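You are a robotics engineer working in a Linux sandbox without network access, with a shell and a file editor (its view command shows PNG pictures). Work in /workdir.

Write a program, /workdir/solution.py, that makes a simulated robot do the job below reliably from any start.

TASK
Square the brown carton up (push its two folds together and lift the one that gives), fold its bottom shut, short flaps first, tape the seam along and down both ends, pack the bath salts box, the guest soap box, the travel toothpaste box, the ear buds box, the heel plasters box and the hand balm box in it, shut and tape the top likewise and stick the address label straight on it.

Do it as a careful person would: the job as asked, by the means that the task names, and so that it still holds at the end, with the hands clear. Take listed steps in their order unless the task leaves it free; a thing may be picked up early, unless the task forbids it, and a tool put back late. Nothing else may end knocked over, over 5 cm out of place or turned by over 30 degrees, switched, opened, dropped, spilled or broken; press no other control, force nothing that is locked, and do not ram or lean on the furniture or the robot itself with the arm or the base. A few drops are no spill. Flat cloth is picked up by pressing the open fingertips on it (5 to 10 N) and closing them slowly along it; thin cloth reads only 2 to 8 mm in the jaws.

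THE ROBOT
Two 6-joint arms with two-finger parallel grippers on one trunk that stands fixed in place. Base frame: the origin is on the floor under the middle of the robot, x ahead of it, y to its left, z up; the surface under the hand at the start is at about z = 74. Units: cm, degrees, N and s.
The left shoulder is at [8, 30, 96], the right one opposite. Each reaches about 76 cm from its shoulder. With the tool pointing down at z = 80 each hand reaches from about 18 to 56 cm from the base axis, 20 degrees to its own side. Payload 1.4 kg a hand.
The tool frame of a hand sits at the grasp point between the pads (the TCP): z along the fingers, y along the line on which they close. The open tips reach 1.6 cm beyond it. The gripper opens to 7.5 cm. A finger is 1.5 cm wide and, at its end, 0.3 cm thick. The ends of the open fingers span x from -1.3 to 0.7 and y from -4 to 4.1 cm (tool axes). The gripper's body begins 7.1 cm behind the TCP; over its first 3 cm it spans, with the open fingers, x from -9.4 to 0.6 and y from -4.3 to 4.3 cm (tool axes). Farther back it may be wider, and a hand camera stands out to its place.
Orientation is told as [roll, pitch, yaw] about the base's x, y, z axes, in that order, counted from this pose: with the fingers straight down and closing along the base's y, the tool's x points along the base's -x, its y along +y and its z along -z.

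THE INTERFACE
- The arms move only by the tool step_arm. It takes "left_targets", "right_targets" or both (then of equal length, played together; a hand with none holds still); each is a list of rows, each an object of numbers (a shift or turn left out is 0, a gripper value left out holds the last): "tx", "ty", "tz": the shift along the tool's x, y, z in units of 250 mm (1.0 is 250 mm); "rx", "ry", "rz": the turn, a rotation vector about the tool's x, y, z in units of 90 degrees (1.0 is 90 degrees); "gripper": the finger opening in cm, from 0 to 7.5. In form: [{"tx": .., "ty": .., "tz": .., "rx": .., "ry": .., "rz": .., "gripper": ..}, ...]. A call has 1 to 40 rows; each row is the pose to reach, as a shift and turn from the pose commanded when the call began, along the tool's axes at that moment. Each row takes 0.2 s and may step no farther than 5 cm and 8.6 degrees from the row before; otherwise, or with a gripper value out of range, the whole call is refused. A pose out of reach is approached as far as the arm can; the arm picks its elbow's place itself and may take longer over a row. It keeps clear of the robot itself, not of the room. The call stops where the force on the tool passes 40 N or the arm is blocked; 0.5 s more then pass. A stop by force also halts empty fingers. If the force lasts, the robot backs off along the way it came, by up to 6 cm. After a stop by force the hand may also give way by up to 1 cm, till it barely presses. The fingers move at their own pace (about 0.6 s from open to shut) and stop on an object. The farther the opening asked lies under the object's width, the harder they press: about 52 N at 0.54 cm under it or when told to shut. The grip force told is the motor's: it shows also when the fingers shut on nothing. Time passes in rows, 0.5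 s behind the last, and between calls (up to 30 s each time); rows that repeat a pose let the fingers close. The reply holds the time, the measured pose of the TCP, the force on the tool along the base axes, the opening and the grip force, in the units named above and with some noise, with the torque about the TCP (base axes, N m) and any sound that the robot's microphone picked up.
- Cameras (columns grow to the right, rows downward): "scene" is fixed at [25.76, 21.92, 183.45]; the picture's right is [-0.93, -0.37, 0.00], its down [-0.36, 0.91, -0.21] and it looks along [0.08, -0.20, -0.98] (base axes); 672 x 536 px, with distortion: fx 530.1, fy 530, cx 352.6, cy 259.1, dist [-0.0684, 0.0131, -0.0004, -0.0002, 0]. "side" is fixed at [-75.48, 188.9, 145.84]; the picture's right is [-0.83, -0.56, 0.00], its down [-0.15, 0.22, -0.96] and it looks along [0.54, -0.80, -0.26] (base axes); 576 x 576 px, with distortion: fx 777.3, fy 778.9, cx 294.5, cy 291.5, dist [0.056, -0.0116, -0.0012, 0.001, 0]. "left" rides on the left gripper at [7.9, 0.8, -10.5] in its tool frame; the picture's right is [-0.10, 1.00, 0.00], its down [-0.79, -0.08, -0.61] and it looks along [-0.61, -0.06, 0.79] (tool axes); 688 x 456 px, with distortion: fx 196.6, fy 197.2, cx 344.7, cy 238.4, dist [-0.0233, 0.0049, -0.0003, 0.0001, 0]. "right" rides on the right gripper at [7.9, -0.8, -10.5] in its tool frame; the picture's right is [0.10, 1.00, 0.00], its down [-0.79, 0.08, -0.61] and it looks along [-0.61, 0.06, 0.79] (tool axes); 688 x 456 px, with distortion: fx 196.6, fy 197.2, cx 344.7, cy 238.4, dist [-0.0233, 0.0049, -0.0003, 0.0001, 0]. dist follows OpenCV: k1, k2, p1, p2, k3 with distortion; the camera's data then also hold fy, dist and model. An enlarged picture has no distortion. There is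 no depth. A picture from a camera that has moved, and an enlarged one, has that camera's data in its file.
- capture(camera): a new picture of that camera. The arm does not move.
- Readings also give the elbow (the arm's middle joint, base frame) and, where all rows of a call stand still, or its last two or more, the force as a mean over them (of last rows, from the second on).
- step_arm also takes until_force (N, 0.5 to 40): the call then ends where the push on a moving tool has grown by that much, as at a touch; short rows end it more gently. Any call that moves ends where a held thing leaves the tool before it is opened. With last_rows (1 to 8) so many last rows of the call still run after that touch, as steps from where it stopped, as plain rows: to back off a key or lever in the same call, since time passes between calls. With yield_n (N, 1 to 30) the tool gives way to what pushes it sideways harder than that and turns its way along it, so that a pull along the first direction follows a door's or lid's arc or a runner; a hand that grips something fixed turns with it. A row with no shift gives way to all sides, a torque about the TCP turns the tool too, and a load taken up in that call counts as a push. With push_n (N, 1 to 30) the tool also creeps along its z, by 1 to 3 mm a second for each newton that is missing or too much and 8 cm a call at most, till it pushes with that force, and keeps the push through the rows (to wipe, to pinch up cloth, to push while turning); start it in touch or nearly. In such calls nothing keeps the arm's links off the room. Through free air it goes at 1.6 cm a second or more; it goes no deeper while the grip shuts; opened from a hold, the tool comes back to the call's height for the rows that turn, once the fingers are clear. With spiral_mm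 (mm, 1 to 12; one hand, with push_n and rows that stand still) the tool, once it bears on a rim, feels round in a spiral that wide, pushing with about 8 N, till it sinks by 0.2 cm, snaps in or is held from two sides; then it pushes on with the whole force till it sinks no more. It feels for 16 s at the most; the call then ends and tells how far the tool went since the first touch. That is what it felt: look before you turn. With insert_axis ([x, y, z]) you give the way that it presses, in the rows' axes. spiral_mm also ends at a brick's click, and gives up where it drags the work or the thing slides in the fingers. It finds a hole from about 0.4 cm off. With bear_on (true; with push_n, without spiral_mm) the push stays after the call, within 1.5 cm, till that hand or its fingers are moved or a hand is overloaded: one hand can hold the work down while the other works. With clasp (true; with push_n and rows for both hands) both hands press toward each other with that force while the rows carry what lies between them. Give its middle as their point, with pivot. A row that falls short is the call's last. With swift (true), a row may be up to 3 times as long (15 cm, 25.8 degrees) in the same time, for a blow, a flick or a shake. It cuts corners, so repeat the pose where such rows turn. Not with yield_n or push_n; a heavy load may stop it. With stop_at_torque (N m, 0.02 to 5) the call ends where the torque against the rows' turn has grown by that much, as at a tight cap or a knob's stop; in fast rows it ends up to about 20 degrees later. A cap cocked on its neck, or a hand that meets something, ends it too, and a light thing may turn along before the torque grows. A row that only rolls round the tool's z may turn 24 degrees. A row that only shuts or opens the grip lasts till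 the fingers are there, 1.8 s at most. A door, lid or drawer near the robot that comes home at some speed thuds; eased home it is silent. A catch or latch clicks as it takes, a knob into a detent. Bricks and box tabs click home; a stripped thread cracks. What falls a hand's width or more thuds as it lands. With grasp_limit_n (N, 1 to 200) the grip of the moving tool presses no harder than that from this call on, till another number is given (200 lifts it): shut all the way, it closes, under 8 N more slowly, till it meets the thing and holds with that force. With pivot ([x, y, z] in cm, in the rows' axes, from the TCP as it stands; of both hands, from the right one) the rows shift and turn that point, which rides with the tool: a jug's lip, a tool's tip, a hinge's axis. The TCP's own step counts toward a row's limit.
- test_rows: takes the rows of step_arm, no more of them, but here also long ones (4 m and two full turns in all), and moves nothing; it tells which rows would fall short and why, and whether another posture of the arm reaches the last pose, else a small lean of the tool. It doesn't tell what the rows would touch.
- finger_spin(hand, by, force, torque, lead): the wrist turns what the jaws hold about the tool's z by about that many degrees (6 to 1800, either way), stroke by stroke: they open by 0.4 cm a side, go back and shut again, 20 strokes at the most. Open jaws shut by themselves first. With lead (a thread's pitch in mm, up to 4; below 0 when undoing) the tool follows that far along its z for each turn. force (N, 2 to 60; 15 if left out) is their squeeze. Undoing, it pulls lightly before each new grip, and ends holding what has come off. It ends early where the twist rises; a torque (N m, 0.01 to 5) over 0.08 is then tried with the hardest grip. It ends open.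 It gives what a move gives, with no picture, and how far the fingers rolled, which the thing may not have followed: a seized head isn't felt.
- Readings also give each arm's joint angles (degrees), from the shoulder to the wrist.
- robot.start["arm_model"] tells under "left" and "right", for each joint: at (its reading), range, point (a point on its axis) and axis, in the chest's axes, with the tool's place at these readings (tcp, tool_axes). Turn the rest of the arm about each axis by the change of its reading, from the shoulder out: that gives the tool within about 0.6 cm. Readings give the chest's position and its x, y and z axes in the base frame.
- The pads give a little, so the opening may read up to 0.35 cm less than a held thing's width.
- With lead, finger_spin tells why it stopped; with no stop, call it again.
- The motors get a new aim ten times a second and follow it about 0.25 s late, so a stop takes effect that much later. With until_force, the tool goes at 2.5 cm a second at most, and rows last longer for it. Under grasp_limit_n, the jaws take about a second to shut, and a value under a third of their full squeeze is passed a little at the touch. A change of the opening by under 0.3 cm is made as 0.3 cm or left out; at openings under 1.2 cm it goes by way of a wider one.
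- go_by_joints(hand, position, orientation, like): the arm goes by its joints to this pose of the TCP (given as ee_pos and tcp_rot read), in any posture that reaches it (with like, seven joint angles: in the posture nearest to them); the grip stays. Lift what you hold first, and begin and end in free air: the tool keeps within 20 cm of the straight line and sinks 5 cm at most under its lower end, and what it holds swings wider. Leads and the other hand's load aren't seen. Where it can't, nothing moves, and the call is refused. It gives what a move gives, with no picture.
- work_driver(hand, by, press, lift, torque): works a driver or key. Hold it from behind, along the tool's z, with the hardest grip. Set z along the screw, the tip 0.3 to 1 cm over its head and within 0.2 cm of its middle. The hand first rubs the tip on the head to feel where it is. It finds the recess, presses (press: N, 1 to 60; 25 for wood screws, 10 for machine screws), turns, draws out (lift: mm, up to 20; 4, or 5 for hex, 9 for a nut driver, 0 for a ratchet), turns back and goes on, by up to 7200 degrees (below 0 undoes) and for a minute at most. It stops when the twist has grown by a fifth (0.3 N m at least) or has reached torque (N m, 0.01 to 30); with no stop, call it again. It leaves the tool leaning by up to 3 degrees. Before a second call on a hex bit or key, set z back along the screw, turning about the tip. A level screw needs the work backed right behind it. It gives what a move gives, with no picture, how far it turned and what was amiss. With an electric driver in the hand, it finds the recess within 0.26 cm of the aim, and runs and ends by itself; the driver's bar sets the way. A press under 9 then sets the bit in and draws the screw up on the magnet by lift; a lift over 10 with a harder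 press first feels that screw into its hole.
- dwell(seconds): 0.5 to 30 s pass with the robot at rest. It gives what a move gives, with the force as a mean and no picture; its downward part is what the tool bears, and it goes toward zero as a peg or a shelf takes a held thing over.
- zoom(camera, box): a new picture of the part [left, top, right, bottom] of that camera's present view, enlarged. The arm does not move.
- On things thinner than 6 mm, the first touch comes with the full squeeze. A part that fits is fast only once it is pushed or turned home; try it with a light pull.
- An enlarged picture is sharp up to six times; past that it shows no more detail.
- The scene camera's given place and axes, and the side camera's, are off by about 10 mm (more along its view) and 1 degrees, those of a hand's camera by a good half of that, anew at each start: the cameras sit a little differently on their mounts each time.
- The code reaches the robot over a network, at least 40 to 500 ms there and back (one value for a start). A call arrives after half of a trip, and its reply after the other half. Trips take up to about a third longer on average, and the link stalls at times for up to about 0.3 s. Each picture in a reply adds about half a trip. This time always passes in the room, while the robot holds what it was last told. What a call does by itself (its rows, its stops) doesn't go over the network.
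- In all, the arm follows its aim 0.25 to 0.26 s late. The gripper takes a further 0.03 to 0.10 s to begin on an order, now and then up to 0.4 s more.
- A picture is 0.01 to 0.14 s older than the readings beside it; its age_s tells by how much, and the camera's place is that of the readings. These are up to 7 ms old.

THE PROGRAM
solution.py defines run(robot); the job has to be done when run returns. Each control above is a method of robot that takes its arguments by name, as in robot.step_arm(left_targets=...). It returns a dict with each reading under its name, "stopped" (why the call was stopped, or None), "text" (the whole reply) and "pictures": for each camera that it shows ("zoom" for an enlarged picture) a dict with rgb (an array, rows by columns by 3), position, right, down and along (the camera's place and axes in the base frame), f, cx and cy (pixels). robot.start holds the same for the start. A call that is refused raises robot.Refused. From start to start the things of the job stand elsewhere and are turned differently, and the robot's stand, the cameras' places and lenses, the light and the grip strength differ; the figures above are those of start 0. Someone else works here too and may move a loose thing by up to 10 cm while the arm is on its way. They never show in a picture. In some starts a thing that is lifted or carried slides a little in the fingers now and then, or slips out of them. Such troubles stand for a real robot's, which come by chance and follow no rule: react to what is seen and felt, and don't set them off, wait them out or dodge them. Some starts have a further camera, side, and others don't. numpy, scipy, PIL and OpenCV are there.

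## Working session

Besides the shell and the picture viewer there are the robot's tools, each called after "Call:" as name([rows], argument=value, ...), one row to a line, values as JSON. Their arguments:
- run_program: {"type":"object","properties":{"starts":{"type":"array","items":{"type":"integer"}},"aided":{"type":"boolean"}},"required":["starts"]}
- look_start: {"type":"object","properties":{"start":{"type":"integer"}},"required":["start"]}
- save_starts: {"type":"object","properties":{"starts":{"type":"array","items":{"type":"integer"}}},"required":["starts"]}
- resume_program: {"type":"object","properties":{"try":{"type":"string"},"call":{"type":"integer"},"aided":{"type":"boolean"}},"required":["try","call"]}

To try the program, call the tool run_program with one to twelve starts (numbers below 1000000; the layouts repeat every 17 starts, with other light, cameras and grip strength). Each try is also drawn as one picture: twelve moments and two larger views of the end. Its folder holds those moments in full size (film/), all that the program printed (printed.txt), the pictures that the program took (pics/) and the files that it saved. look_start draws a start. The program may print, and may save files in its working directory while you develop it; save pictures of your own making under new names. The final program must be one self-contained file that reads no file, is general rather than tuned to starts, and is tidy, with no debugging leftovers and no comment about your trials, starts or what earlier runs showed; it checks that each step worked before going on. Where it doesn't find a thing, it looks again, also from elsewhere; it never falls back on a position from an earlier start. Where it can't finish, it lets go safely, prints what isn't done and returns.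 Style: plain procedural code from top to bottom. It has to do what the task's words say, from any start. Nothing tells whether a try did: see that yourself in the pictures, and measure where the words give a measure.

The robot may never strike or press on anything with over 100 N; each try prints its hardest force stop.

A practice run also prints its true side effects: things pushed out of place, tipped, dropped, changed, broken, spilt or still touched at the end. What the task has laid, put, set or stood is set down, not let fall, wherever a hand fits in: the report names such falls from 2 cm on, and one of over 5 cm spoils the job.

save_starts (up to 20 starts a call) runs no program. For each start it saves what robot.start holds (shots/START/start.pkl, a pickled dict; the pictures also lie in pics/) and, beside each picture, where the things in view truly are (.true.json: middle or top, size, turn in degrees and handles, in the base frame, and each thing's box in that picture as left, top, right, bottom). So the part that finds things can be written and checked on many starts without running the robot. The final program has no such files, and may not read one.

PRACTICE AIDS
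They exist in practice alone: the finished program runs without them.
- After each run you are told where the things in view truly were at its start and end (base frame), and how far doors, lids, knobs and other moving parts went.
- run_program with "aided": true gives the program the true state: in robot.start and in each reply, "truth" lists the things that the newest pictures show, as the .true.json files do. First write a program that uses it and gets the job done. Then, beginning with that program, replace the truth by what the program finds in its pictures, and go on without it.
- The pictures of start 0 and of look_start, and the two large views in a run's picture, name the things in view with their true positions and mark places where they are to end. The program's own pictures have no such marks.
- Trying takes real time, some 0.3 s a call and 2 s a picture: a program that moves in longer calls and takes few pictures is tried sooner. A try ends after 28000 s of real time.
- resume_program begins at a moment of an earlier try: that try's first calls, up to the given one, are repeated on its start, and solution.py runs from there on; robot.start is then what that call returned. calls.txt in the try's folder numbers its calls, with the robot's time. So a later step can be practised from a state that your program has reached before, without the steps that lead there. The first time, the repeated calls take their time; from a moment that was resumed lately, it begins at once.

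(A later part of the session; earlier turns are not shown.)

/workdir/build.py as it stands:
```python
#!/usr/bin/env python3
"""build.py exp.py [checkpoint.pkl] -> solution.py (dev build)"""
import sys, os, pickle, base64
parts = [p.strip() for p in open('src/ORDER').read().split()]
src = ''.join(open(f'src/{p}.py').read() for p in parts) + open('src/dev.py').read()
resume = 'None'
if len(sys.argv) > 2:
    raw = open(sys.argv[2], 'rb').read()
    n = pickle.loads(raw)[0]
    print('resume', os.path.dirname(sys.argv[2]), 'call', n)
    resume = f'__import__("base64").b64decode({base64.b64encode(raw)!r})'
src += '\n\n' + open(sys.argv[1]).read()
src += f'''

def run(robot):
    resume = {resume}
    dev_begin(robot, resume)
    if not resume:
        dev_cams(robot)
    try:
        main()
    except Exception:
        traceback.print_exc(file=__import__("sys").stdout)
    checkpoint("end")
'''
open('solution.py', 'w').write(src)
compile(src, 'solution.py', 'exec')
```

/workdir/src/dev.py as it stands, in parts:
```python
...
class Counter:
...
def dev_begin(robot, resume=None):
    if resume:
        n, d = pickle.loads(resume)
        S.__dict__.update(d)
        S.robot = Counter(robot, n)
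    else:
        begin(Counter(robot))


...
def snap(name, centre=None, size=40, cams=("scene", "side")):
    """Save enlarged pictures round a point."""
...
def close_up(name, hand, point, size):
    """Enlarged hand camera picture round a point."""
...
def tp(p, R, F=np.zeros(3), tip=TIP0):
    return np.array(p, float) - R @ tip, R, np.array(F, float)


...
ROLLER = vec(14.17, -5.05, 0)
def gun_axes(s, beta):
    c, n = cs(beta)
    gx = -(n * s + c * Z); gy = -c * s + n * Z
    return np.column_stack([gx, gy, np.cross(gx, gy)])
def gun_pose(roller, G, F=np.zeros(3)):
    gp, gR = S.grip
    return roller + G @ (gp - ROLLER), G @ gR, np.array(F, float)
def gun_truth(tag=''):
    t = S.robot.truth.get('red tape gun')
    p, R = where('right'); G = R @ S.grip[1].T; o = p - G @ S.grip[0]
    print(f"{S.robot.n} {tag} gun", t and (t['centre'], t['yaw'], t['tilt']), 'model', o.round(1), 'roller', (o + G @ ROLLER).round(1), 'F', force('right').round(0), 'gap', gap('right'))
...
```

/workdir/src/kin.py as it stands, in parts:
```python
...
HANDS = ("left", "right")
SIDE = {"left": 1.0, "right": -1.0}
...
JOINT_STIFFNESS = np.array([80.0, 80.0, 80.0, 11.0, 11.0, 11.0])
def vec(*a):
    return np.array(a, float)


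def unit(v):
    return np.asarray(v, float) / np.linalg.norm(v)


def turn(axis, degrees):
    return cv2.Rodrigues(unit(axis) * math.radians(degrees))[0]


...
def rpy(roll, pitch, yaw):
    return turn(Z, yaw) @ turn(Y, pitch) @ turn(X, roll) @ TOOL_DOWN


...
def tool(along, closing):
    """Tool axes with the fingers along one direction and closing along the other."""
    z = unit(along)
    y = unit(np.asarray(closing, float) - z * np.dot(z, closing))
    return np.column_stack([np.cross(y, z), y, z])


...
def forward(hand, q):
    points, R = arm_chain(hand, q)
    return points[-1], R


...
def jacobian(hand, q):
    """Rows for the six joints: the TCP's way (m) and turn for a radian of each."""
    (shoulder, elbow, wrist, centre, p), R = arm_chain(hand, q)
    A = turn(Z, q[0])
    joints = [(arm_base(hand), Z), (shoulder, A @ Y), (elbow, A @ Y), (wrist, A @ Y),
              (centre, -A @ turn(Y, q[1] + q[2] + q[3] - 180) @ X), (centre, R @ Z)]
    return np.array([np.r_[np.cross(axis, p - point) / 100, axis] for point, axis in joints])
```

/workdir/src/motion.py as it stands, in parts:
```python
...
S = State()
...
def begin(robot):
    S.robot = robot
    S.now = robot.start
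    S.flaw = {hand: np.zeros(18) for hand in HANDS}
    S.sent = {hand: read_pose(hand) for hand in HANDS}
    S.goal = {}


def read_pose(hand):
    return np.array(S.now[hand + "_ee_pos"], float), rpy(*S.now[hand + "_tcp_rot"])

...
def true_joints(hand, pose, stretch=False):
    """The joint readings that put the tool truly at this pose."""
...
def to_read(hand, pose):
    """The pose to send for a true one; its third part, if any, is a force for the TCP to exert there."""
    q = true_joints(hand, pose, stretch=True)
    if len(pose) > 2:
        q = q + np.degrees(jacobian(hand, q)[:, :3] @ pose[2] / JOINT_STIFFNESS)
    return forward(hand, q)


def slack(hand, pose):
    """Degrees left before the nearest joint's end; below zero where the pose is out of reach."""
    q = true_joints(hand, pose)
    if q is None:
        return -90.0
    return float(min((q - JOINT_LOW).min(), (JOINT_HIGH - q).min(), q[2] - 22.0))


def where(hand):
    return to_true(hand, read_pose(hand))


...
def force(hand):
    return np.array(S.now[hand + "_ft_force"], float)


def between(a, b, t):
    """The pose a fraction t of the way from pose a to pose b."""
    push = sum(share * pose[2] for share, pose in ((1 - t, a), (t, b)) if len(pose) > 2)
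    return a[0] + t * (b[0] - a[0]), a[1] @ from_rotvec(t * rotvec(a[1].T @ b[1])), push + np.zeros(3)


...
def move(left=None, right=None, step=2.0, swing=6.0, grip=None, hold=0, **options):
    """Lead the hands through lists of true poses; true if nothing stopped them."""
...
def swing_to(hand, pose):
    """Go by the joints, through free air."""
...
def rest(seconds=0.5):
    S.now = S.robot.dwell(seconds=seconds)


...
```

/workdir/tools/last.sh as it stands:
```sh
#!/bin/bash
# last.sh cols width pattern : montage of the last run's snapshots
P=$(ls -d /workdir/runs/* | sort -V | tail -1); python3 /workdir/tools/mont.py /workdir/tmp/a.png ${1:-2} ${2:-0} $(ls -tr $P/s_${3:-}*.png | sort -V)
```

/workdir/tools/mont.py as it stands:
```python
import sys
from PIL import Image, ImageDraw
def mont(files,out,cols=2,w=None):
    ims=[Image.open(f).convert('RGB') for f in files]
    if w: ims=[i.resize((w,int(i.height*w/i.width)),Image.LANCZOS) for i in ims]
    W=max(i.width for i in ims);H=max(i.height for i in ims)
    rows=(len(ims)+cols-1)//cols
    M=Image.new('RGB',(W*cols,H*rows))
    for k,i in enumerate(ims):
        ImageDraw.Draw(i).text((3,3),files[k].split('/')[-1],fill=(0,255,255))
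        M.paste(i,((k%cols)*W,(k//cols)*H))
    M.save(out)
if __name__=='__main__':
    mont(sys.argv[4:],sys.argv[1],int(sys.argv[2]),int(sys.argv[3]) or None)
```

View /workdir/tmp/a.png

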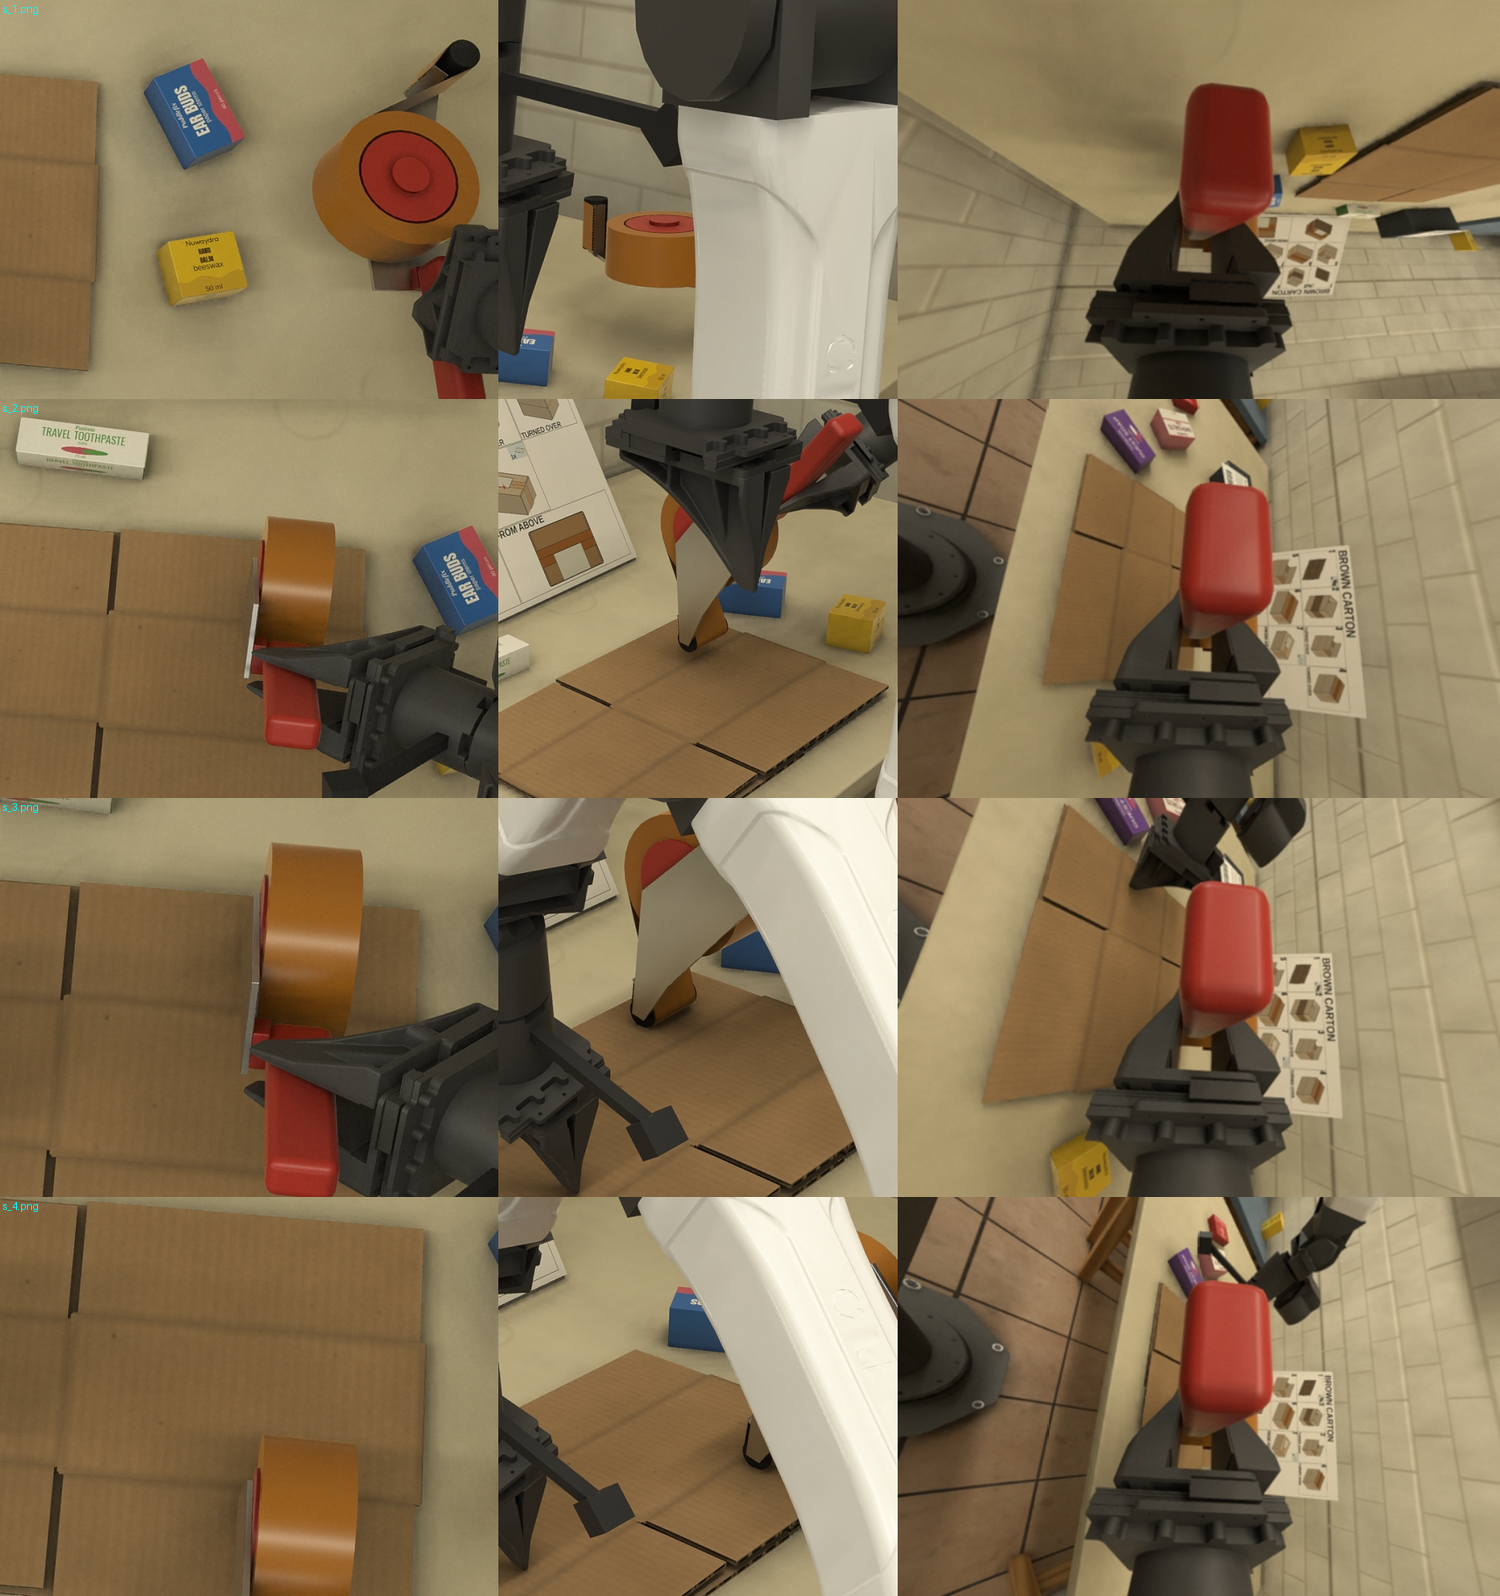

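```bash
cd /workdir && cat >> src/dev.py <<'EOF'
def cam_pose(hand, eye, target, up):
    """tool pose that puts the hand camera at eye, with target ~25 deg above the picture centre (clear of the fingers)."""
    a = unit(target - eye); y = unit(np.cross(up, a))
    z = turn(y, 75) @ a
    R = tool(z, y)
    return eye - R @ vec(7.9, 0.8 * SIDE[hand], -10.5), R
def best_view(hand, eye, target):
    opts = []
    for a in range(0, 360, 10):
        d = unit(target - eye); e = unit(np.cross(d, [0.3, 0.2, 1]))
        P = cam_pose(hand, eye, target, turn(d, a) @ e)
        opts.append((min(slack(hand, P), 25) + 0.1 * min(P[0][2], 88), P))
    return max(opts, key=lambda o: o[0])[1]
EOF
cat > exp/e11.py <<'EOF'
def main():
    move([tp(vec(40,25,95),rpy(-20,-15,0))])
    G=gun_axes(-X,45)
    move(right=[gun_pose(vec(43,-12,82),G),gun_pose(vec(52,-5,88),G)],hold=2); gun_truth()
    p,R=where('right'); G=R@S.grip[1].T; r=p+G@(ROLLER-S.grip[0])
    snap('a',r+2*Z,14)
    G=turn(Z,40)
    move(right=[gun_pose(vec(55,5,88),G)],hold=2); gun_truth()
    p,R=where('right'); G=R@S.grip[1].T; r=p+G@(ROLLER-S.grip[0])
    snap('b',r-2*X,14)
    G=turn(Z,75)
    move(right=[gun_pose(vec(45,15,100),G)],hold=2); gun_truth()
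    p,R=where('right'); G=R@S.grip[1].T; r=p+G@(ROLLER-S.grip[0])
    snap('c',r-2*X,14)
    pickle.dump((p,R,G,r),open('g.pkl','wb'))
    move([tp(vec(30,40,95),rpy(-20,-15,0))])
    G=turn(Z,40)
    move(right=[gun_pose(vec(50,10,88),G)],hold=2); gun_truth()
    p,R=where('right'); G=R@S.grip[1].T; r=p+G@(ROLLER-S.grip[0])
    for k,e in enumerate((vec(-2,3,16),vec(-4,14,8),vec(6,12,8))):
        P=best_view('left',r+e,r); print(P[0],slack('left',P))
        swing_to('left',P); rest(0.5)
        close_up(f'd{k}','left',r+G@vec(-2,1.5,0),14)
EOF
python3 build.py exp/e11.py runs/017_start5/ck_drawn.pkl
```

```text
resume runs/017_start5 call 31
```

Call:
resume_program(try="runs/017_start5", call=31, aided=false)

```text
start 5: the program ran to its end; ended at 72 s after 24 calls; force stops 0; side effects: parcel gun is still touched; picture: runs/018_start5/film.png
truly, at the start (base frame, cm): brown carton middle [50.3, 3.5, 74.2], turned -90.0 degrees; bath salts box middle [52.3, 31.6, 76.0], turned -140.0 degrees; brown carton inside top [45.8, 3.5, 81.8], turned -90.0 degrees; guest soap box middle [43.6, 20.6, 75.5], turned 149.0 degrees; travel toothpaste box middle [70.2, 3.2, 75.4], turned -93.0 degrees; ear buds box middle [60.4, -30.4, 75.9], turned 28.0 degrees; heel plasters box middle [54.5, 46.1, 75.2], turned -149.0 degrees; hand balm box middle [46.7, -31.2, 76.0], turned -75.0 degrees; address label middle [69.8, 25.5, 81.5], turned -74.0 degrees; brown carton back bottom flap middle [41.3, -11.5, 75.1], turned to 0.0 degrees (shut 90.0, open 0.0); brown carton right bottom flap middle [41.7, -15.0, 74.4], turned to -0.0 degrees (shut 90.0, open 0.0); brown carton back wall middle [50.2, -11.5, 75.1], turned to 178.0 degrees (shut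 90.0, open 0.0); brown carton front bottom flap middle [41.4, 3.5, 74.2], turned to 0.0 degrees (shut 90.0, open 0.0); brown carton left bottom flap middle [41.8, 7.0, 74.8], turned to 0.0 degrees (shut 90.0, open 0.0); brown carton left wall middle [50.3, 7.0, 74.8], turned to 2.0 degrees (shut 90.0, open 0.0); brown carton back top flap middle [59.1, -11.5, 75.1], turned to 0.0 degrees (shut 90.0, open 0.0)
truly, at the end (base frame, cm): brown carton middle [49.5, 4.0, 74.2], turned -86.0 degrees; bath salts box middle [52.3, 31.6, 76.0], turned -140.0 degrees; brown carton inside top [45.0, 3.7, 81.8], turned -86.0 degrees; guest soap box middle [43.6, 20.6, 75.5], turned 149.0 degrees; travel toothpaste box middle [70.2, 3.2, 75.4], turned -93.0 degrees; ear buds box middle [60.4, -30.4, 75.9], turned 28.0 degrees; heel plasters box middle [54.5, 46.1, 75.2], turned -149.0 degrees; hand balm box middle [46.7, -31.2, 76.0], turned -75.0 degrees; address label middle [69.8, 25.5, 81.5], turned -74.0 degrees; red tape gun middle [34.1, 2.4, 83.6], turned 38.0 degrees; brown carton left wall middle [49.2, 7.5, 74.8], turned to 2.0 degrees (shut 90.0, open 0.0); brown carton left top flap middle [57.7, 8.0, 74.8], turned to 0.0 degrees (shut 90.0, open 0.0); brown carton left bottom flap middle [40.8, 6.9, 74.8], turned to 0.0 degrees (shut 90.0, open 0.0); brown carton front top flap middle [58.3, 4.5, 74.2], turned to 0.0 degrees (shut 90.0, open 0.0); brown carton front bottom flap middle [40.6, 3.4, 74.2], turned to 0.0 degrees (shut 90.0, open 0.0); brown carton back bottom flap middle [41.6, -11.6, 75.1], turned to 0.4 degrees (shut 90.0, open 0.0)
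truly, parts that move: brown carton back bottom flap turns from 90 (shut) to 0 (open) degrees: 0 at the start, 0 to 0.5 on the way, 0.4 at the end; brown carton right bottom flap turns from 90 (shut) to 0 (open) degrees: -0 at the start, -0 to -0 on the way, 0 at the end; brown carton back wall turns from 90 (shut) to 0 (open) degrees: 178 at the start, 178 to 178 on the way, 178 at the end; brown carton front bottom flap turns from 90 (shut) to 0 (open) degrees: 0 at the start, 0 to 0 on the way, 0 at the end; brown carton left bottom flap turns from 90 (shut) to 0 (open) degrees: 0 at the start, 0 to 0 on the way, 0 at the end; brown carton left wall turns from 90 (shut) to 0 (open) degrees: 2 at the start, 2 to 2 on the way, 2 at the end; brown carton back top flap turns from 90 (shut) to 0 (open) degrees: 0 at the start, 0 to 0 on the way, 0 at the end; brown carton left top flap turns from 90 (shut) to 0 (open) degrees: 0 at the start, 0 to 0 on the way, 0 at the end
33  gun None model [44.2 -5.9 97.9] roller [49.1 -6.6 83.7] F [-4. -2. -5.] gap 2.18
36  gun None model [39.1 -1.8 85.6] roller [53.2  3.3 83.9] F [ 1. -1. -1.] gap 2.18
39  gun None model [35.5  1.2 97.4] roller [44.2 13.4 96. ] F [-6. -2. -6.] gap 2.18
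43  gun None model [34.3  2.8 85.5] roller [48.3  8.1 84. ] F [ 1. -0. -2.] gap 2.18
[50.7  16.62 88.93] 19.43360364328514
[53.2  17.09 83.67] 26.74892346143693
[50.92 16.41 79.85] 25.44421152350239
== checkpoint end at call 55 t=71.5
```

```bash
cd /workdir && R=runs/018_start5; python3 tools/mont.py tmp/b.png 1 1200 $R/s_{a,b,c}.png; python3 tools/mont.py tmp/c.png 3 400 $R/s_d*.png; python3 tools/mont.py tmp/a.png 1 0 tmp/b.png tmp/c.png; python3 -c "
from PIL import Image
a=Image.open('tmp/b.png');b=Image.open('tmp/c.png');m=Image.new('RGB',(1200,a.height+b.height));m.paste(a,(0,0));m.paste(b,(0,a.height));m.save('tmp/a.png')"
```

```text
(no output)
```

View /workdir/tmp/a.png

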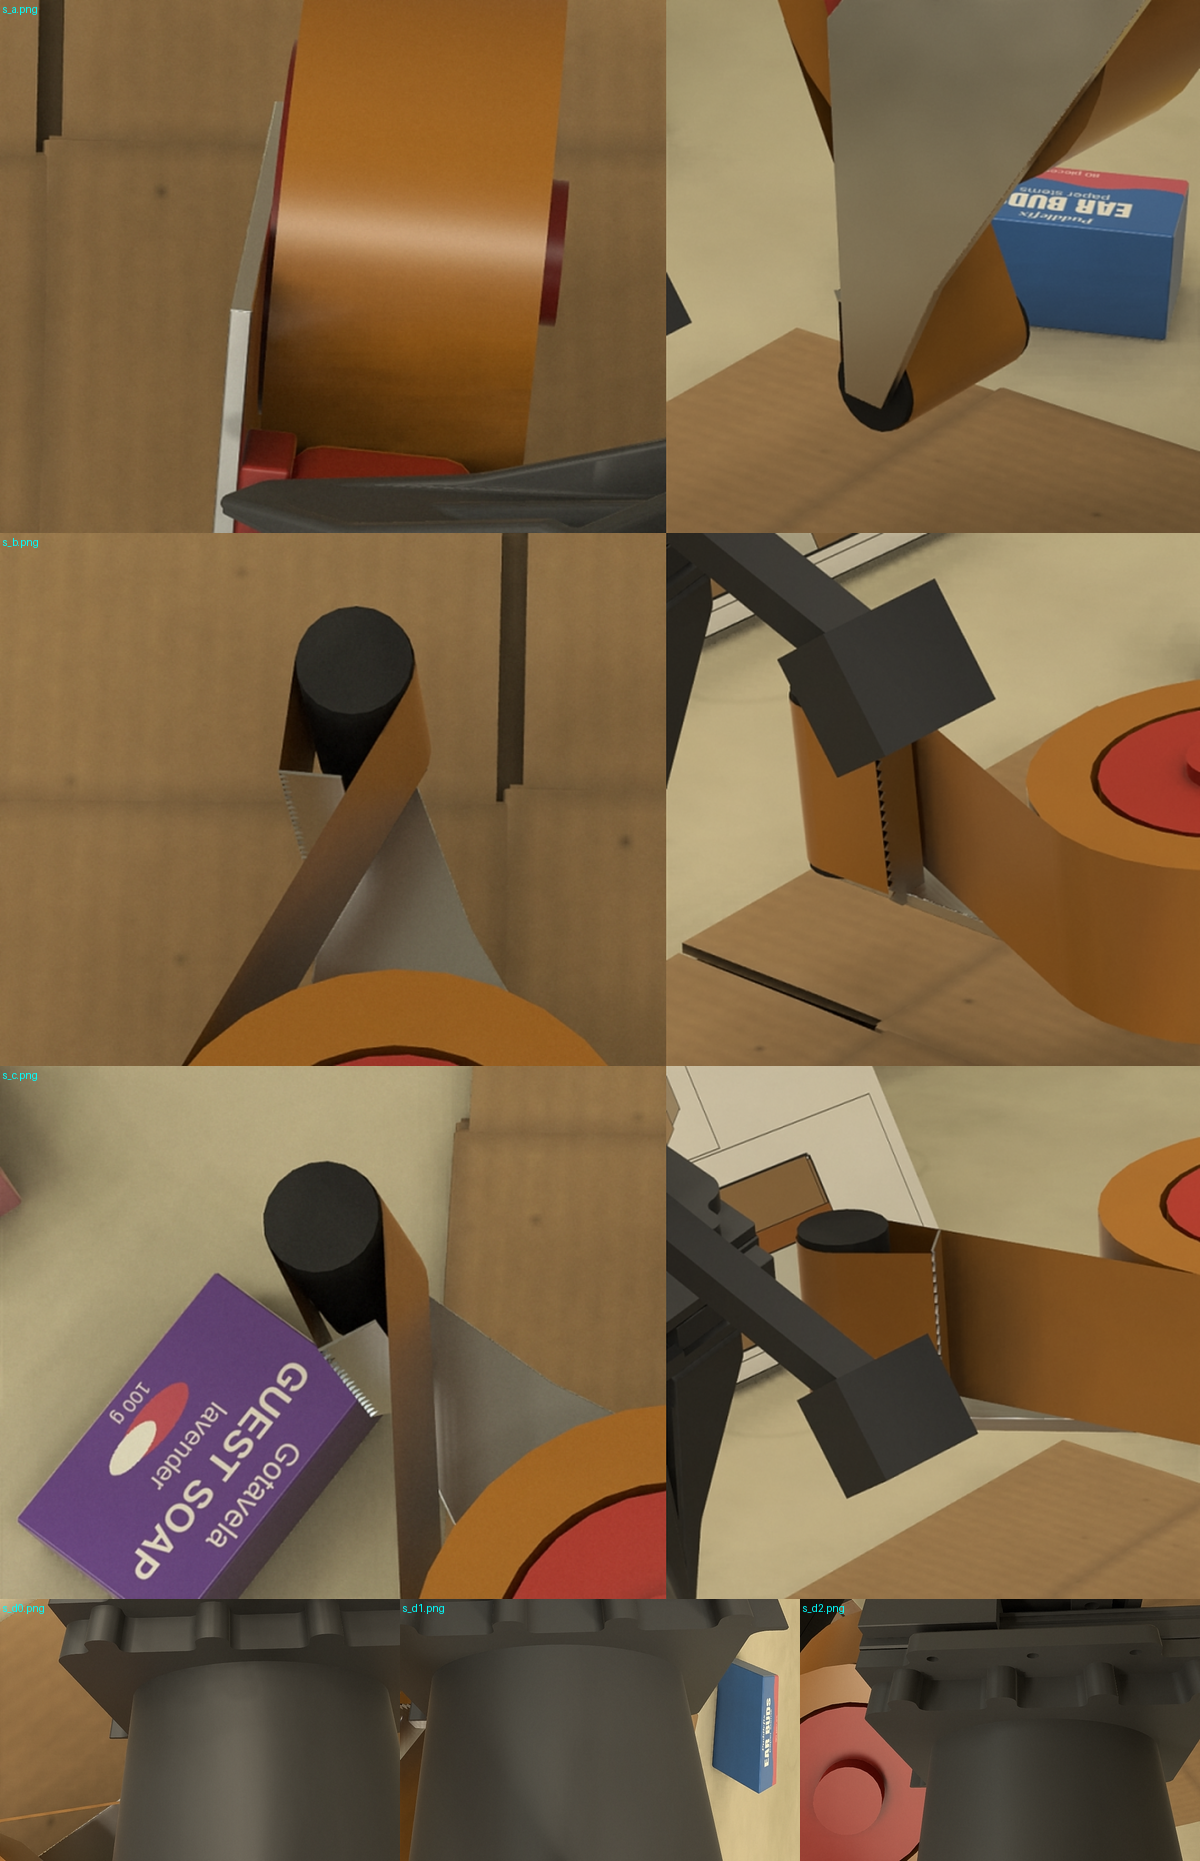

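```bash
cd /workdir && sed -i 's/    z = turn(y, 75) @ a/    z = turn(y, 20) @ a/' src/dev.py && cat > exp/e12.py <<'EOF'
def main():
    keys=set(S.now)
    for k,(beta,F,y) in enumerate(((45,14,-17),(65,10,-11),(20,10,-5),(45,22,-17))):
        G=gun_axes(-X,beta)
        print(beta,F,slack('right',gun_pose(vec(60,y,76.5),G)),slack('right',gun_pose(vec(48,y,76.5),G)))
        move(right=[gun_pose(vec(60,y,80),G,4*Z)])
        move(right=[gun_pose(vec(60,y,76.5),G),gun_pose(vec(60,y,76.4),G,-F*Z)],step=0.7,hold=8); gun_truth('down')
        for x in (58,50):
            move(right=[gun_pose(vec(x,y,76.4),G,-F*Z)],step=0.5,hold=2); gun_truth(x)
            print([ (a,S.now[a]) for a in S.now if a not in keys and a not in('truth','text','pictures')], [l for l in S.now['text'].split('\n') if not l.startswith(('left','right','chest','clock','tru'))][:3])
        snap(f'{k}',vec(54,y,78),25,('scene','side'))
        move(right=[gun_pose(vec(50,y,81),G,4*Z)],step=1); gun_truth('up')
EOF
python3 build.py exp/e12.py runs/017_start5/ck_over.pkl
```

```text
resume runs/017_start5 call 20
```

Call:
resume_program(try="runs/017_start5", call=20, aided=true)

```text
start 5: the program ran to its end; ended at 102 s after 28 calls; force stops 0; side effects: parcel left is still touched; parcel gun is still touched; picture: runs/019_start5/film.png
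truly, at the start (base frame, cm): brown carton middle [50.3, 3.5, 74.2], turned -90.0 degrees; bath salts box middle [52.3, 31.6, 76.0], turned -140.0 degrees; brown carton inside top [45.8, 3.5, 81.8], turned -90.0 degrees; guest soap box middle [43.6, 20.6, 75.5], turned 149.0 degrees; travel toothpaste box middle [70.2, 3.2, 75.4], turned -93.0 degrees; ear buds box middle [60.4, -30.4, 75.9], turned 28.0 degrees; heel plasters box middle [54.5, 46.1, 75.2], turned -149.0 degrees; hand balm box middle [46.7, -31.2, 76.0], turned -75.0 degrees; address label middle [69.8, 25.5, 81.5], turned -74.0 degrees; brown carton back bottom flap middle [41.3, -11.5, 75.1], turned to 0.0 degrees (shut 90.0, open 0.0); brown carton right bottom flap middle [41.7, -15.0, 74.4], turned to -0.0 degrees (shut 90.0, open 0.0); brown carton back wall middle [50.2, -11.5, 75.1], turned to 178.0 degrees (shut 90.0, open 0.0); brown carton front bottom flap middle [41.4, 3.5, 74.2], turned to 0.0 degrees (shut 90.0, open 0.0); brown carton left bottom flap middle [41.8, 7.0, 74.8], turned to 0.0 degrees (shut 90.0, open 0.0); brown carton left wall middle [50.3, 7.0, 74.8], turned to 2.0 degrees (shut 90.0, open 0.0); brown carton back top flap middle [59.1, -11.5, 75.1], turned to 0.0 degrees (shut 90.0, open 0.0)
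truly, at the end (base frame, cm): brown carton middle [47.4, 2.5, 74.2], turned -116.0 degrees; bath salts box middle [52.3, 31.6, 76.0], turned -140.0 degrees; brown carton inside top [43.4, 4.5, 81.8], turned -116.0 degrees; guest soap box middle [43.6, 20.6, 75.5], turned 149.0 degrees; travel toothpaste box middle [70.2, 3.2, 75.4], turned -93.0 degrees; ear buds box middle [60.4, -30.4, 75.9], turned 28.0 degrees; heel plasters box middle [54.5, 46.1, 75.2], turned -149.0 degrees; hand balm box middle [46.7, -31.2, 76.0], turned -75.0 degrees; address label middle [69.8, 25.5, 81.5], turned -74.0 degrees; brown carton left wall middle [49.0, 5.7, 74.8], turned to 2.0 degrees (shut 90.0, open 0.0); brown carton left bottom flap middle [41.4, 9.4, 74.8], turned to 0.0 degrees (shut 90.0, open 0.0); brown carton front bottom flap middle [39.5, 6.4, 74.2], turned to 0.0 degrees (shut 90.0, open 0.0); red tape gun middle [43.0, -18.7, 92.8], turned -8.0 degrees; brown carton left top flap middle [56.6, 1.9, 74.8], turned to 0.0 degrees (shut 90.0, open 0.0); brown carton front top flap middle [55.4, -1.4, 74.2], turned to 0.0 degrees (shut 90.0, open 0.0); brown carton back wall middle [40.8, -10.9, 75.1], turned to 178.0 degrees (shut 90.0, open 0.0)
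truly, parts that move: brown carton back bottom flap turns from 90 (shut) to 0 (open) degrees: 0 at the start, 0 to 0 on the way, 0 at the end; brown carton right bottom flap turns from 90 (shut) to 0 (open) degrees: -0 at the start, -0 to -0 on the way, -0 at the end; brown carton back wall turns from 90 (shut) to 0 (open) degrees: 178 at the start, 178 to 178 on the way, 178 at the end; brown carton front bottom flap turns from 90 (shut) to 0 (open) degrees: 0 at the start, 0 to 0 on the way, 0 at the end; brown carton left bottom flap turns from 90 (shut) to 0 (open) degrees: 0 at the start, 0 to 0 on the way, 0 at the end; brown carton left wall turns from 90 (shut) to 0 (open) degrees: 2 at the start, 2 to 2 on the way, 2 at the end; brown carton back top flap turns from 90 (shut) to 0 (open) degrees: 0 at the start, 0 to 0 on the way, 0 at the end; brown carton left top flap turns from 90 (shut) to 0 (open) degrees: 0 at the start, 0 to 0 on the way, 0 at the end
 -1.6054561630722333
29 down gun ([49.4, -11.8, 86.3], -1.0, 88) model [ 49.1 -11.2  86.3] roller [ 60.3 -11.7  76.3] F [-1. -0.  5.] gap 2.18
30 58 gun ([48.1, -12.2, 86.1], -2.0, 87) model [ 47.7 -11.6  86.2] roller [ 59.1 -12.3  76.3] F [2. 0. 0.] gap 2.18
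[('left_mean force', [-1.08, 1.28, 15.22]), ('right_mean force', [2.48, 0.1, 0.75]), ("right joints allow a turn about the tool's z of", [20.0, -220.0])] []
31 50 gun ([40.5, -12.4, 86.2], -4.0, 86) model [ 39.9 -11.8  86.2] roller [ 51.2 -12.9  76.3] F [ 2. -2.  4.] gap 2.18
[('left_mean force', [-1.35, 1.38, 14.99]), ('right_mean force', [2.55, -1.34, 5.33]), ("right joints allow a turn about the tool's z of", [20.0, -200.0])] []
34 up gun ([39.0, -12.0, 89.7], -2.0, 90) model [ 38.7 -11.3  90.1] roller [ 48.7 -11.5  78.8] F [ -0.   0. -10.] gap 2.18
20 10 12.197086627697445 7.882963034980293
36 down gun ([60.0, -6.0, 91.4], -2.0, 90) model [60.1 -5.4 91.7] roller [60.4 -5.6 76.6] F [-5. -1. 10.] gap 2.18
37 58 gun ([59.5, -6.0, 91.4], -1.0, 90) model [59.4 -5.3 91.5] roller [60.4 -5.5 76.5] F [4. 0. 8.] gap 2.18
[('left_mean force', [-1.52, 1.39, 15.06]), ('right_mean force', [6.2, 0.15, 8.83]), ("right joints allow a turn about the tool's z of", [10.0, -230.0])] []
38 50 gun ([52.2, -6.2, 91.4], -4.0, 88) model [52.  -5.6 91.4] roller [53.6 -6.2 76.4] F [ 5. -1.  7.] gap 2.18
[('left_mean force', [-1.75, 1.5, 14.72]), ('right_mean force', [5.15, -0.48, 6.52]), ("right joints allow a turn about the tool's z of", [0.0, -230.0])] []
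41 up gun ([49.5, -6.1, 93.8], -5.0, 89) model [49.5 -5.3 94.4] roller [48.8 -5.5 79.4] F [ 5.  1. -6.] gap 2.18
45 22 31.298222093343625 28.287577891694724
43 down gun ([54.8, -19.1, 87.2], -9.0, 80) model [ 54.4 -18.7  86.5] roller [ 61.9 -21.1  73.7] F [ 1. -0.  9.] gap 2.35
44 58 gun ([53.7, -19.5, 87.1], -11.0, 79) model [ 53.2 -19.   86.3] roller [ 60.8 -21.8  73.7] F [8. 1. 4.] gap 2.35
[('left_mean force', [-1.53, 1.79, 14.35]), ('right_mean force', [8.44, 1.22, 2.9]), ("right joints allow a turn about the tool's z of", [30.0, -210.0])] []
45 50 gun ([46.2, -21.2, 87.1], -17.0, 76) model [ 45.6 -20.4  86.3] roller [ 52.9 -24.3  73.7] F [6. 0. 2.] gap 2.35
[('left_mean force', [-1.86, 1.6, 13.83]), ('right_mean force', [7.02, 0.69, 2.09]), ("right joints allow a turn about the tool's z of", [30.0, -210.0])] []
48 up gun ([43.0, -18.7, 92.8], -8.0, 87) model [ 42.9 -17.3  93. ] roller [ 48.4 -17.6  79. ] F [-1. -0. -8.] gap 2.18
== checkpoint end at call 48 t=101.9
```

```bash
cd /workdir && tools/last.sh 2 800
```

```text
(no output)
```

View /workdir/tmp/a.png

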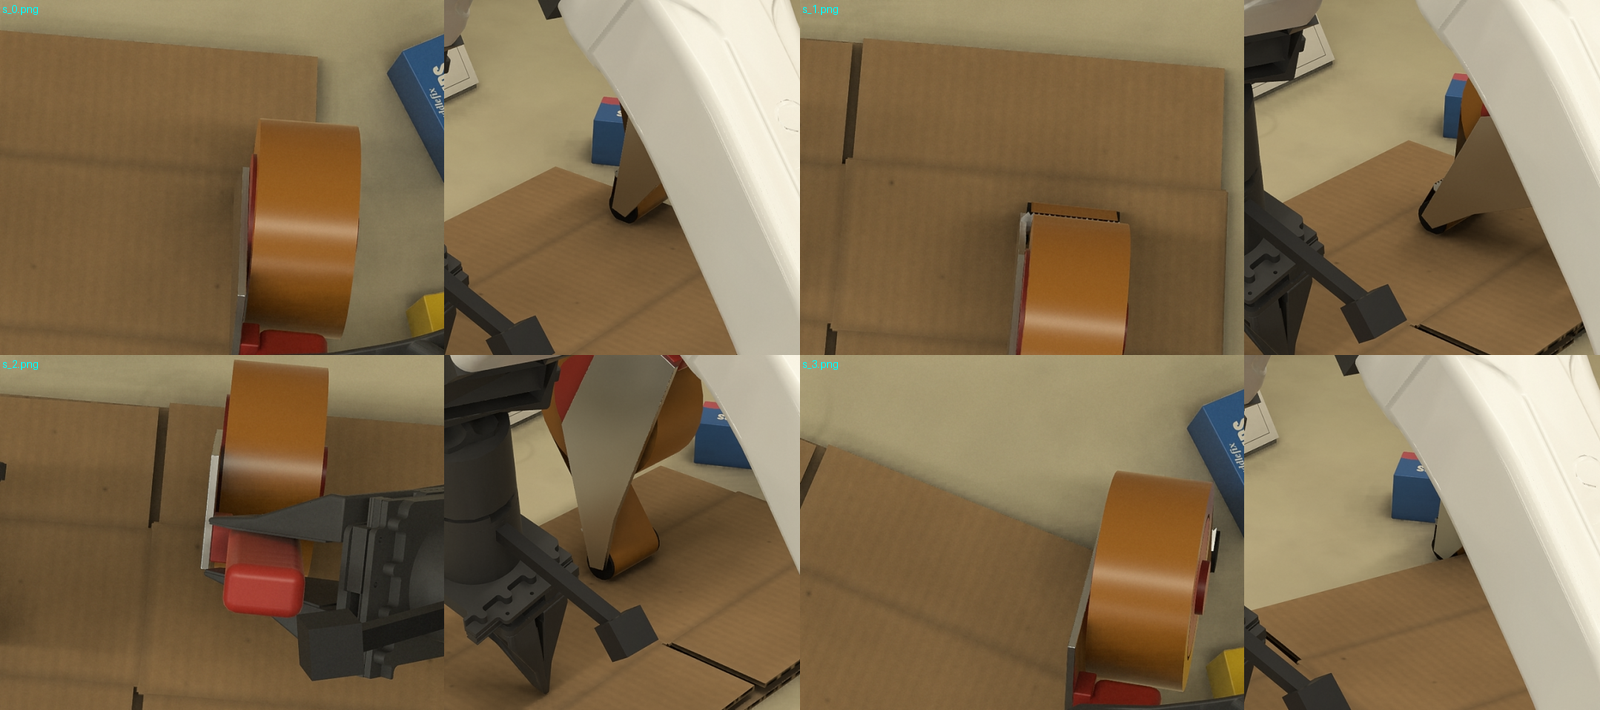

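```bash
cd /workdir && python3 - <<'EOF'
s=open('src/motion.py').read()
s=s.replace('''    S.goal = {}


def read_pose''','''    S.goal = {}
    S.load = {hand: (0.0, np.zeros(3)) for hand in HANDS}


def read_pose''')
s=s.replace('''    """The pose to send for a true one; its third part, if any, is a force for the TCP to exert there."""
    q = true_joints(hand, pose, stretch=True)
    if len(pose) > 2:
        q = q + np.degrees(jacobian(hand, q)[:, :3] @ pose[2] / JOINT_STIFFNESS)
    return forward(hand, q)
''','''    """The pose to send for a true one; its third part, if any, is a force and torque to exert there."""
    q = true_joints(hand, pose, stretch=True)
    weight, centre = S.load[hand]
    effort = wrench(weight * Z, pose[1] @ centre) + (pose[2] if len(pose) > 2 else 0)
    return forward(hand, q + np.degrees(jacobian(hand, q) @ effort / JOINT_STIFFNESS))


def wrench(push, lever):
    return np.r_[push, np.cross(lever, push) / 100]


def placed(point, R, offset, push=(0, 0, 0)):
    """The pose that puts a point riding with the tool at a place, where it exerts a force."""
    return point - R @ offset, R, wrench(push, R @ offset)
''')
s=s.replace("push + np.zeros(3)","push + np.zeros(6)")
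open('src/motion.py','w').write(s)
s=open('src/dev.py').read()
s=s.replace("    return np.array(p, float) - R @ tip, R, np.array(F, float)","    return placed(np.array(p, float), R, tip, F)")
s=s.replace("    return roller + G @ (gp - ROLLER), G @ gR, np.array(F, float)","    return placed(roller, G @ gR, gR.T @ (ROLLER - gp), F)")
s=s.replace("        S.robot = Counter(robot, n)","""        S.robot = Counter(robot, n)
        S.__dict__.setdefault('load', {h: (0.0, np.zeros(3)) for h in HANDS})
        S.goal = {h: g if len(g) < 3 else (g[0], g[1], np.r_[g[2], np.zeros(6 - len(g[2]))]) for h, g in S.goal.items()}""")
open('src/dev.py','w').write(s)
EOF
cat > exp/e13.py <<'EOF'
def main():
    gp,gR=S.grip
    S.load['right']=(4.5,gR.T@(vec(3,-0.5,0)-gp))
    RL=rpy(-45,-15,0)
    move([tp(vec(50,8,80),RL),tp(vec(44,13.5,80),RL),tp(vec(44,13.5,75),RL,-15*Z)])
    for k,(beta,F,y) in enumerate(((45,8,7),(45,15,7),(25,8,7))):
        G=gun_axes(turn(Z,10)@-X,beta)
        print(beta,F,slack('right',gun_pose(vec(54,y,76.5),G)),slack('right',gun_pose(vec(44,y,76.5),G)))
        move(right=[gun_pose(vec(53,y,80),G)],hold=2); gun_truth('air')
        move(right=[gun_pose(vec(53,y,76.3),G),gun_pose(vec(53,y,76.2),G,-F*Z)],step=0.7,hold=8); gun_truth('down')
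        for x in (51,45):
            move(right=[gun_pose(vec(x,y,76.2),G,-F*Z)],step=0.5,hold=2); gun_truth(x)
        move(right=[gun_pose(vec(43,y,80),G)],step=1); gun_truth('up')
        snap(f'{k}',vec(50,y,78),25,('scene','side'))
EOF
python3 build.py exp/e13.py runs/017_start5/ck_over.pkl
```

```text
resume runs/017_start5 call 20
```

Call:
resume_program(try="runs/017_start5", call=20, aided=true)

```text
start 5: the program ran to its end; ended at 86 s after 22 calls; force stops 0; side effects: parcel left bottom is still touched; parcel gun is still touched; parcel soap is still touched; picture: runs/020_start5/film.png
truly, at the start (base frame, cm): brown carton middle [50.3, 3.5, 74.2], turned -90.0 degrees; bath salts box middle [52.3, 31.6, 76.0], turned -140.0 degrees; brown carton inside top [45.8, 3.5, 81.8], turned -90.0 degrees; guest soap box middle [43.6, 20.6, 75.5], turned 149.0 degrees; travel toothpaste box middle [70.2, 3.2, 75.4], turned -93.0 degrees; ear buds box middle [60.4, -30.4, 75.9], turned 28.0 degrees; heel plasters box middle [54.5, 46.1, 75.2], turned -149.0 degrees; hand balm box middle [46.7, -31.2, 76.0], turned -75.0 degrees; address label middle [69.8, 25.5, 81.5], turned -74.0 degrees; brown carton back bottom flap middle [41.3, -11.5, 75.1], turned to 0.0 degrees (shut 90.0, open 0.0); brown carton right bottom flap middle [41.7, -15.0, 74.4], turned to -0.0 degrees (shut 90.0, open 0.0); brown carton back wall middle [50.2, -11.5, 75.1], turned to 178.0 degrees (shut 90.0, open 0.0); brown carton front bottom flap middle [41.4, 3.5, 74.2], turned to 0.0 degrees (shut 90.0, open 0.0); brown carton left bottom flap middle [41.8, 7.0, 74.8], turned to 0.0 degrees (shut 90.0, open 0.0); brown carton left wall middle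 [50.3, 7.0, 74.8], turned to 2.0 degrees (shut 90.0, open 0.0); brown carton back top flap middle [59.1, -11.5, 75.1], turned to 0.0 degrees (shut 90.0, open 0.0)
truly, at the end (base frame, cm): brown carton middle [50.1, 3.3, 74.2], turned -89.0 degrees; bath salts box middle [52.3, 31.6, 76.0], turned -140.0 degrees; brown carton inside top [45.6, 3.2, 81.8], turned -89.0 degrees; guest soap box middle [43.9, 20.5, 75.5], turned 150.0 degrees; travel toothpaste box middle [70.2, 3.2, 75.4], turned -93.0 degrees; ear buds box middle [60.4, -30.4, 75.9], turned 28.0 degrees; heel plasters box middle [54.5, 46.1, 75.2], turned -149.0 degrees; hand balm box middle [46.7, -31.2, 76.0], turned -75.0 degrees; address label middle [69.8, 25.5, 81.5], turned -74.0 degrees; brown carton left bottom flap middle [41.5, 6.6, 74.8], turned to 0.3 degrees (shut 90.0, open 0.0); red tape gun middle [41.9, 5.9, 93.6], turned 6.0 degrees; brown carton left wall middle [50.0, 6.8, 74.8], turned to 2.0 degrees (shut 90.0, open 0.0); brown carton front bottom flap middle [41.2, 3.1, 74.2], turned to 0.0 degrees (shut 90.0, open 0.0); brown carton left top flap middle [58.5, 6.9, 74.8], turned to 0.0 degrees (shut 90.0, open 0.0); brown carton front top flap middle [58.9, 3.4, 74.2], turned to 0.0 degrees (shut 90.0, open 0.0); brown carton back bottom flap middle [41.5, -11.9, 75.1], turned to 0.0 degrees (shut 90.0, open 0.0)
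truly, parts that move: brown carton back bottom flap turns from 90 (shut) to 0 (open) degrees: 0 at the start, 0 to 0 on the way, 0 at the end; brown carton right bottom flap turns from 90 (shut) to 0 (open) degrees: -0 at the start, -0 to -0 on the way, -0 at the end; brown carton back wall turns from 90 (shut) to 0 (open) degrees: 178 at the start, 178 to 178 on the way, 178 at the end; brown carton front bottom flap turns from 90 (shut) to 0 (open) degrees: 0 at the start, 0 to 0 on the way, 0 at the end; brown carton left bottom flap turns from 90 (shut) to 0 (open) degrees: 0 at the start, 0 to 0.4 on the way, 0.3 at the end; brown carton left wall turns from 90 (shut) to 0 (open) degrees: 2 at the start, 2 to 2 on the way, 2 at the end; brown carton back top flap turns from 90 (shut) to 0 (open) degrees: 0 at the start, 0 to 0 on the way, 0 at the end; brown carton left top flap turns from 90 (shut) to 0 (open) degrees: 0 at the start, 0 to 0 on the way, 0 at the end
45 8 10.83902778589129 5.17656376875523
22 air gun ([46.4, 5.1, 93.1], 8.0, 88) model [46.2  5.8 93.6] roller [52.5  6.9 80. ] F [-4. -2. -3.] gap 2.18
23 down gun ([46.9, 5.3, 89.8], 8.0, 89) model [46.6  5.8 90. ] roller [53.   6.9 76.4] F [-0. -1.  6.] gap 2.18
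24 51 gun ([45.7, 5.2, 89.6], 7.0, 88) model [45.3  5.8 89.8] roller [52.   6.9 76.4] F [4. 2. 2.] gap 2.18
25 45 gun ([39.7, 5.3, 89.6], 7.0, 88) model [39.2  5.8 89.7] roller [45.9  6.8 76.3] F [4. 0. 2.] gap 2.18
26 up gun ([36.8, 5.1, 92.5], 7.0, 88) model [36.6  5.7 93. ] roller [42.7  6.8 79.4] F [-0. -1. -8.] gap 2.18
45 15 10.83902778589129 5.17656376875523
29 air gun ([46.6, 5.4, 93.6], 8.0, 89) model [46.6  5.9 94.1] roller [53.   7.1 80.5] F [-4. -2. -4.] gap 2.18
30 down gun ([46.6, 5.5, 89.7], 8.0, 89) model [46.3  5.8 89.4] roller [52.5  6.7 75.7] F [-1. -1. 12.] gap 2.18
31 51 gun ([45.6, 5.2, 89.4], 8.0, 89) model [45.1  5.6 89. ] roller [51.6  6.4 75.5] F [3. 1. 8.] gap 2.19
32 45 gun ([39.8, 5.0, 89.3], 7.0, 89) model [39.2  5.3 88.9] roller [45.9  5.8 75.4] F [3. 1. 7.] gap 2.19
33 up gun ([36.9, 4.9, 92.2], 8.0, 89) model [36.7  5.5 92.7] roller [42.7  6.4 79. ] F [ 2. -1. -5.] gap 2.18
25 8 8.238066494965878 1.8670630032103048
36 air gun ([51.2, 6.3, 94.9], 8.0, 90) model [51.3  6.8 95.6] roller [52.9  7.1 80.6] F [-7. -2. -5.] gap 2.18
37 down gun ([51.5, 6.4, 91.2], 8.0, 90) model [51.5  6.8 91.6] roller [52.9  7.  76.6] F [-1.  0.  5.] gap 2.18
38 51 gun ([50.8, 6.2, 91.1], 9.0, 90) model [50.5  6.8 91.5] roller [52.5  7.2 76.6] F [6. 1. 2.] gap 2.18
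39 45 gun ([44.9, 6.2, 91.1], 9.0, 90) model [44.6  6.8 91.4] roller [46.6  7.1 76.5] F [4. 1. 3.] gap 2.18
40 up gun ([41.9, 5.8, 93.6], 6.0, 89) model [41.8  6.5 94.2] roller [43.   6.6 79.2] F [ 3.  1. -6.] gap 2.18
== checkpoint end at call 42 t=85.3
```

```bash
cd /workdir && tools/last.sh 2 800
```

```text
(no output)
```

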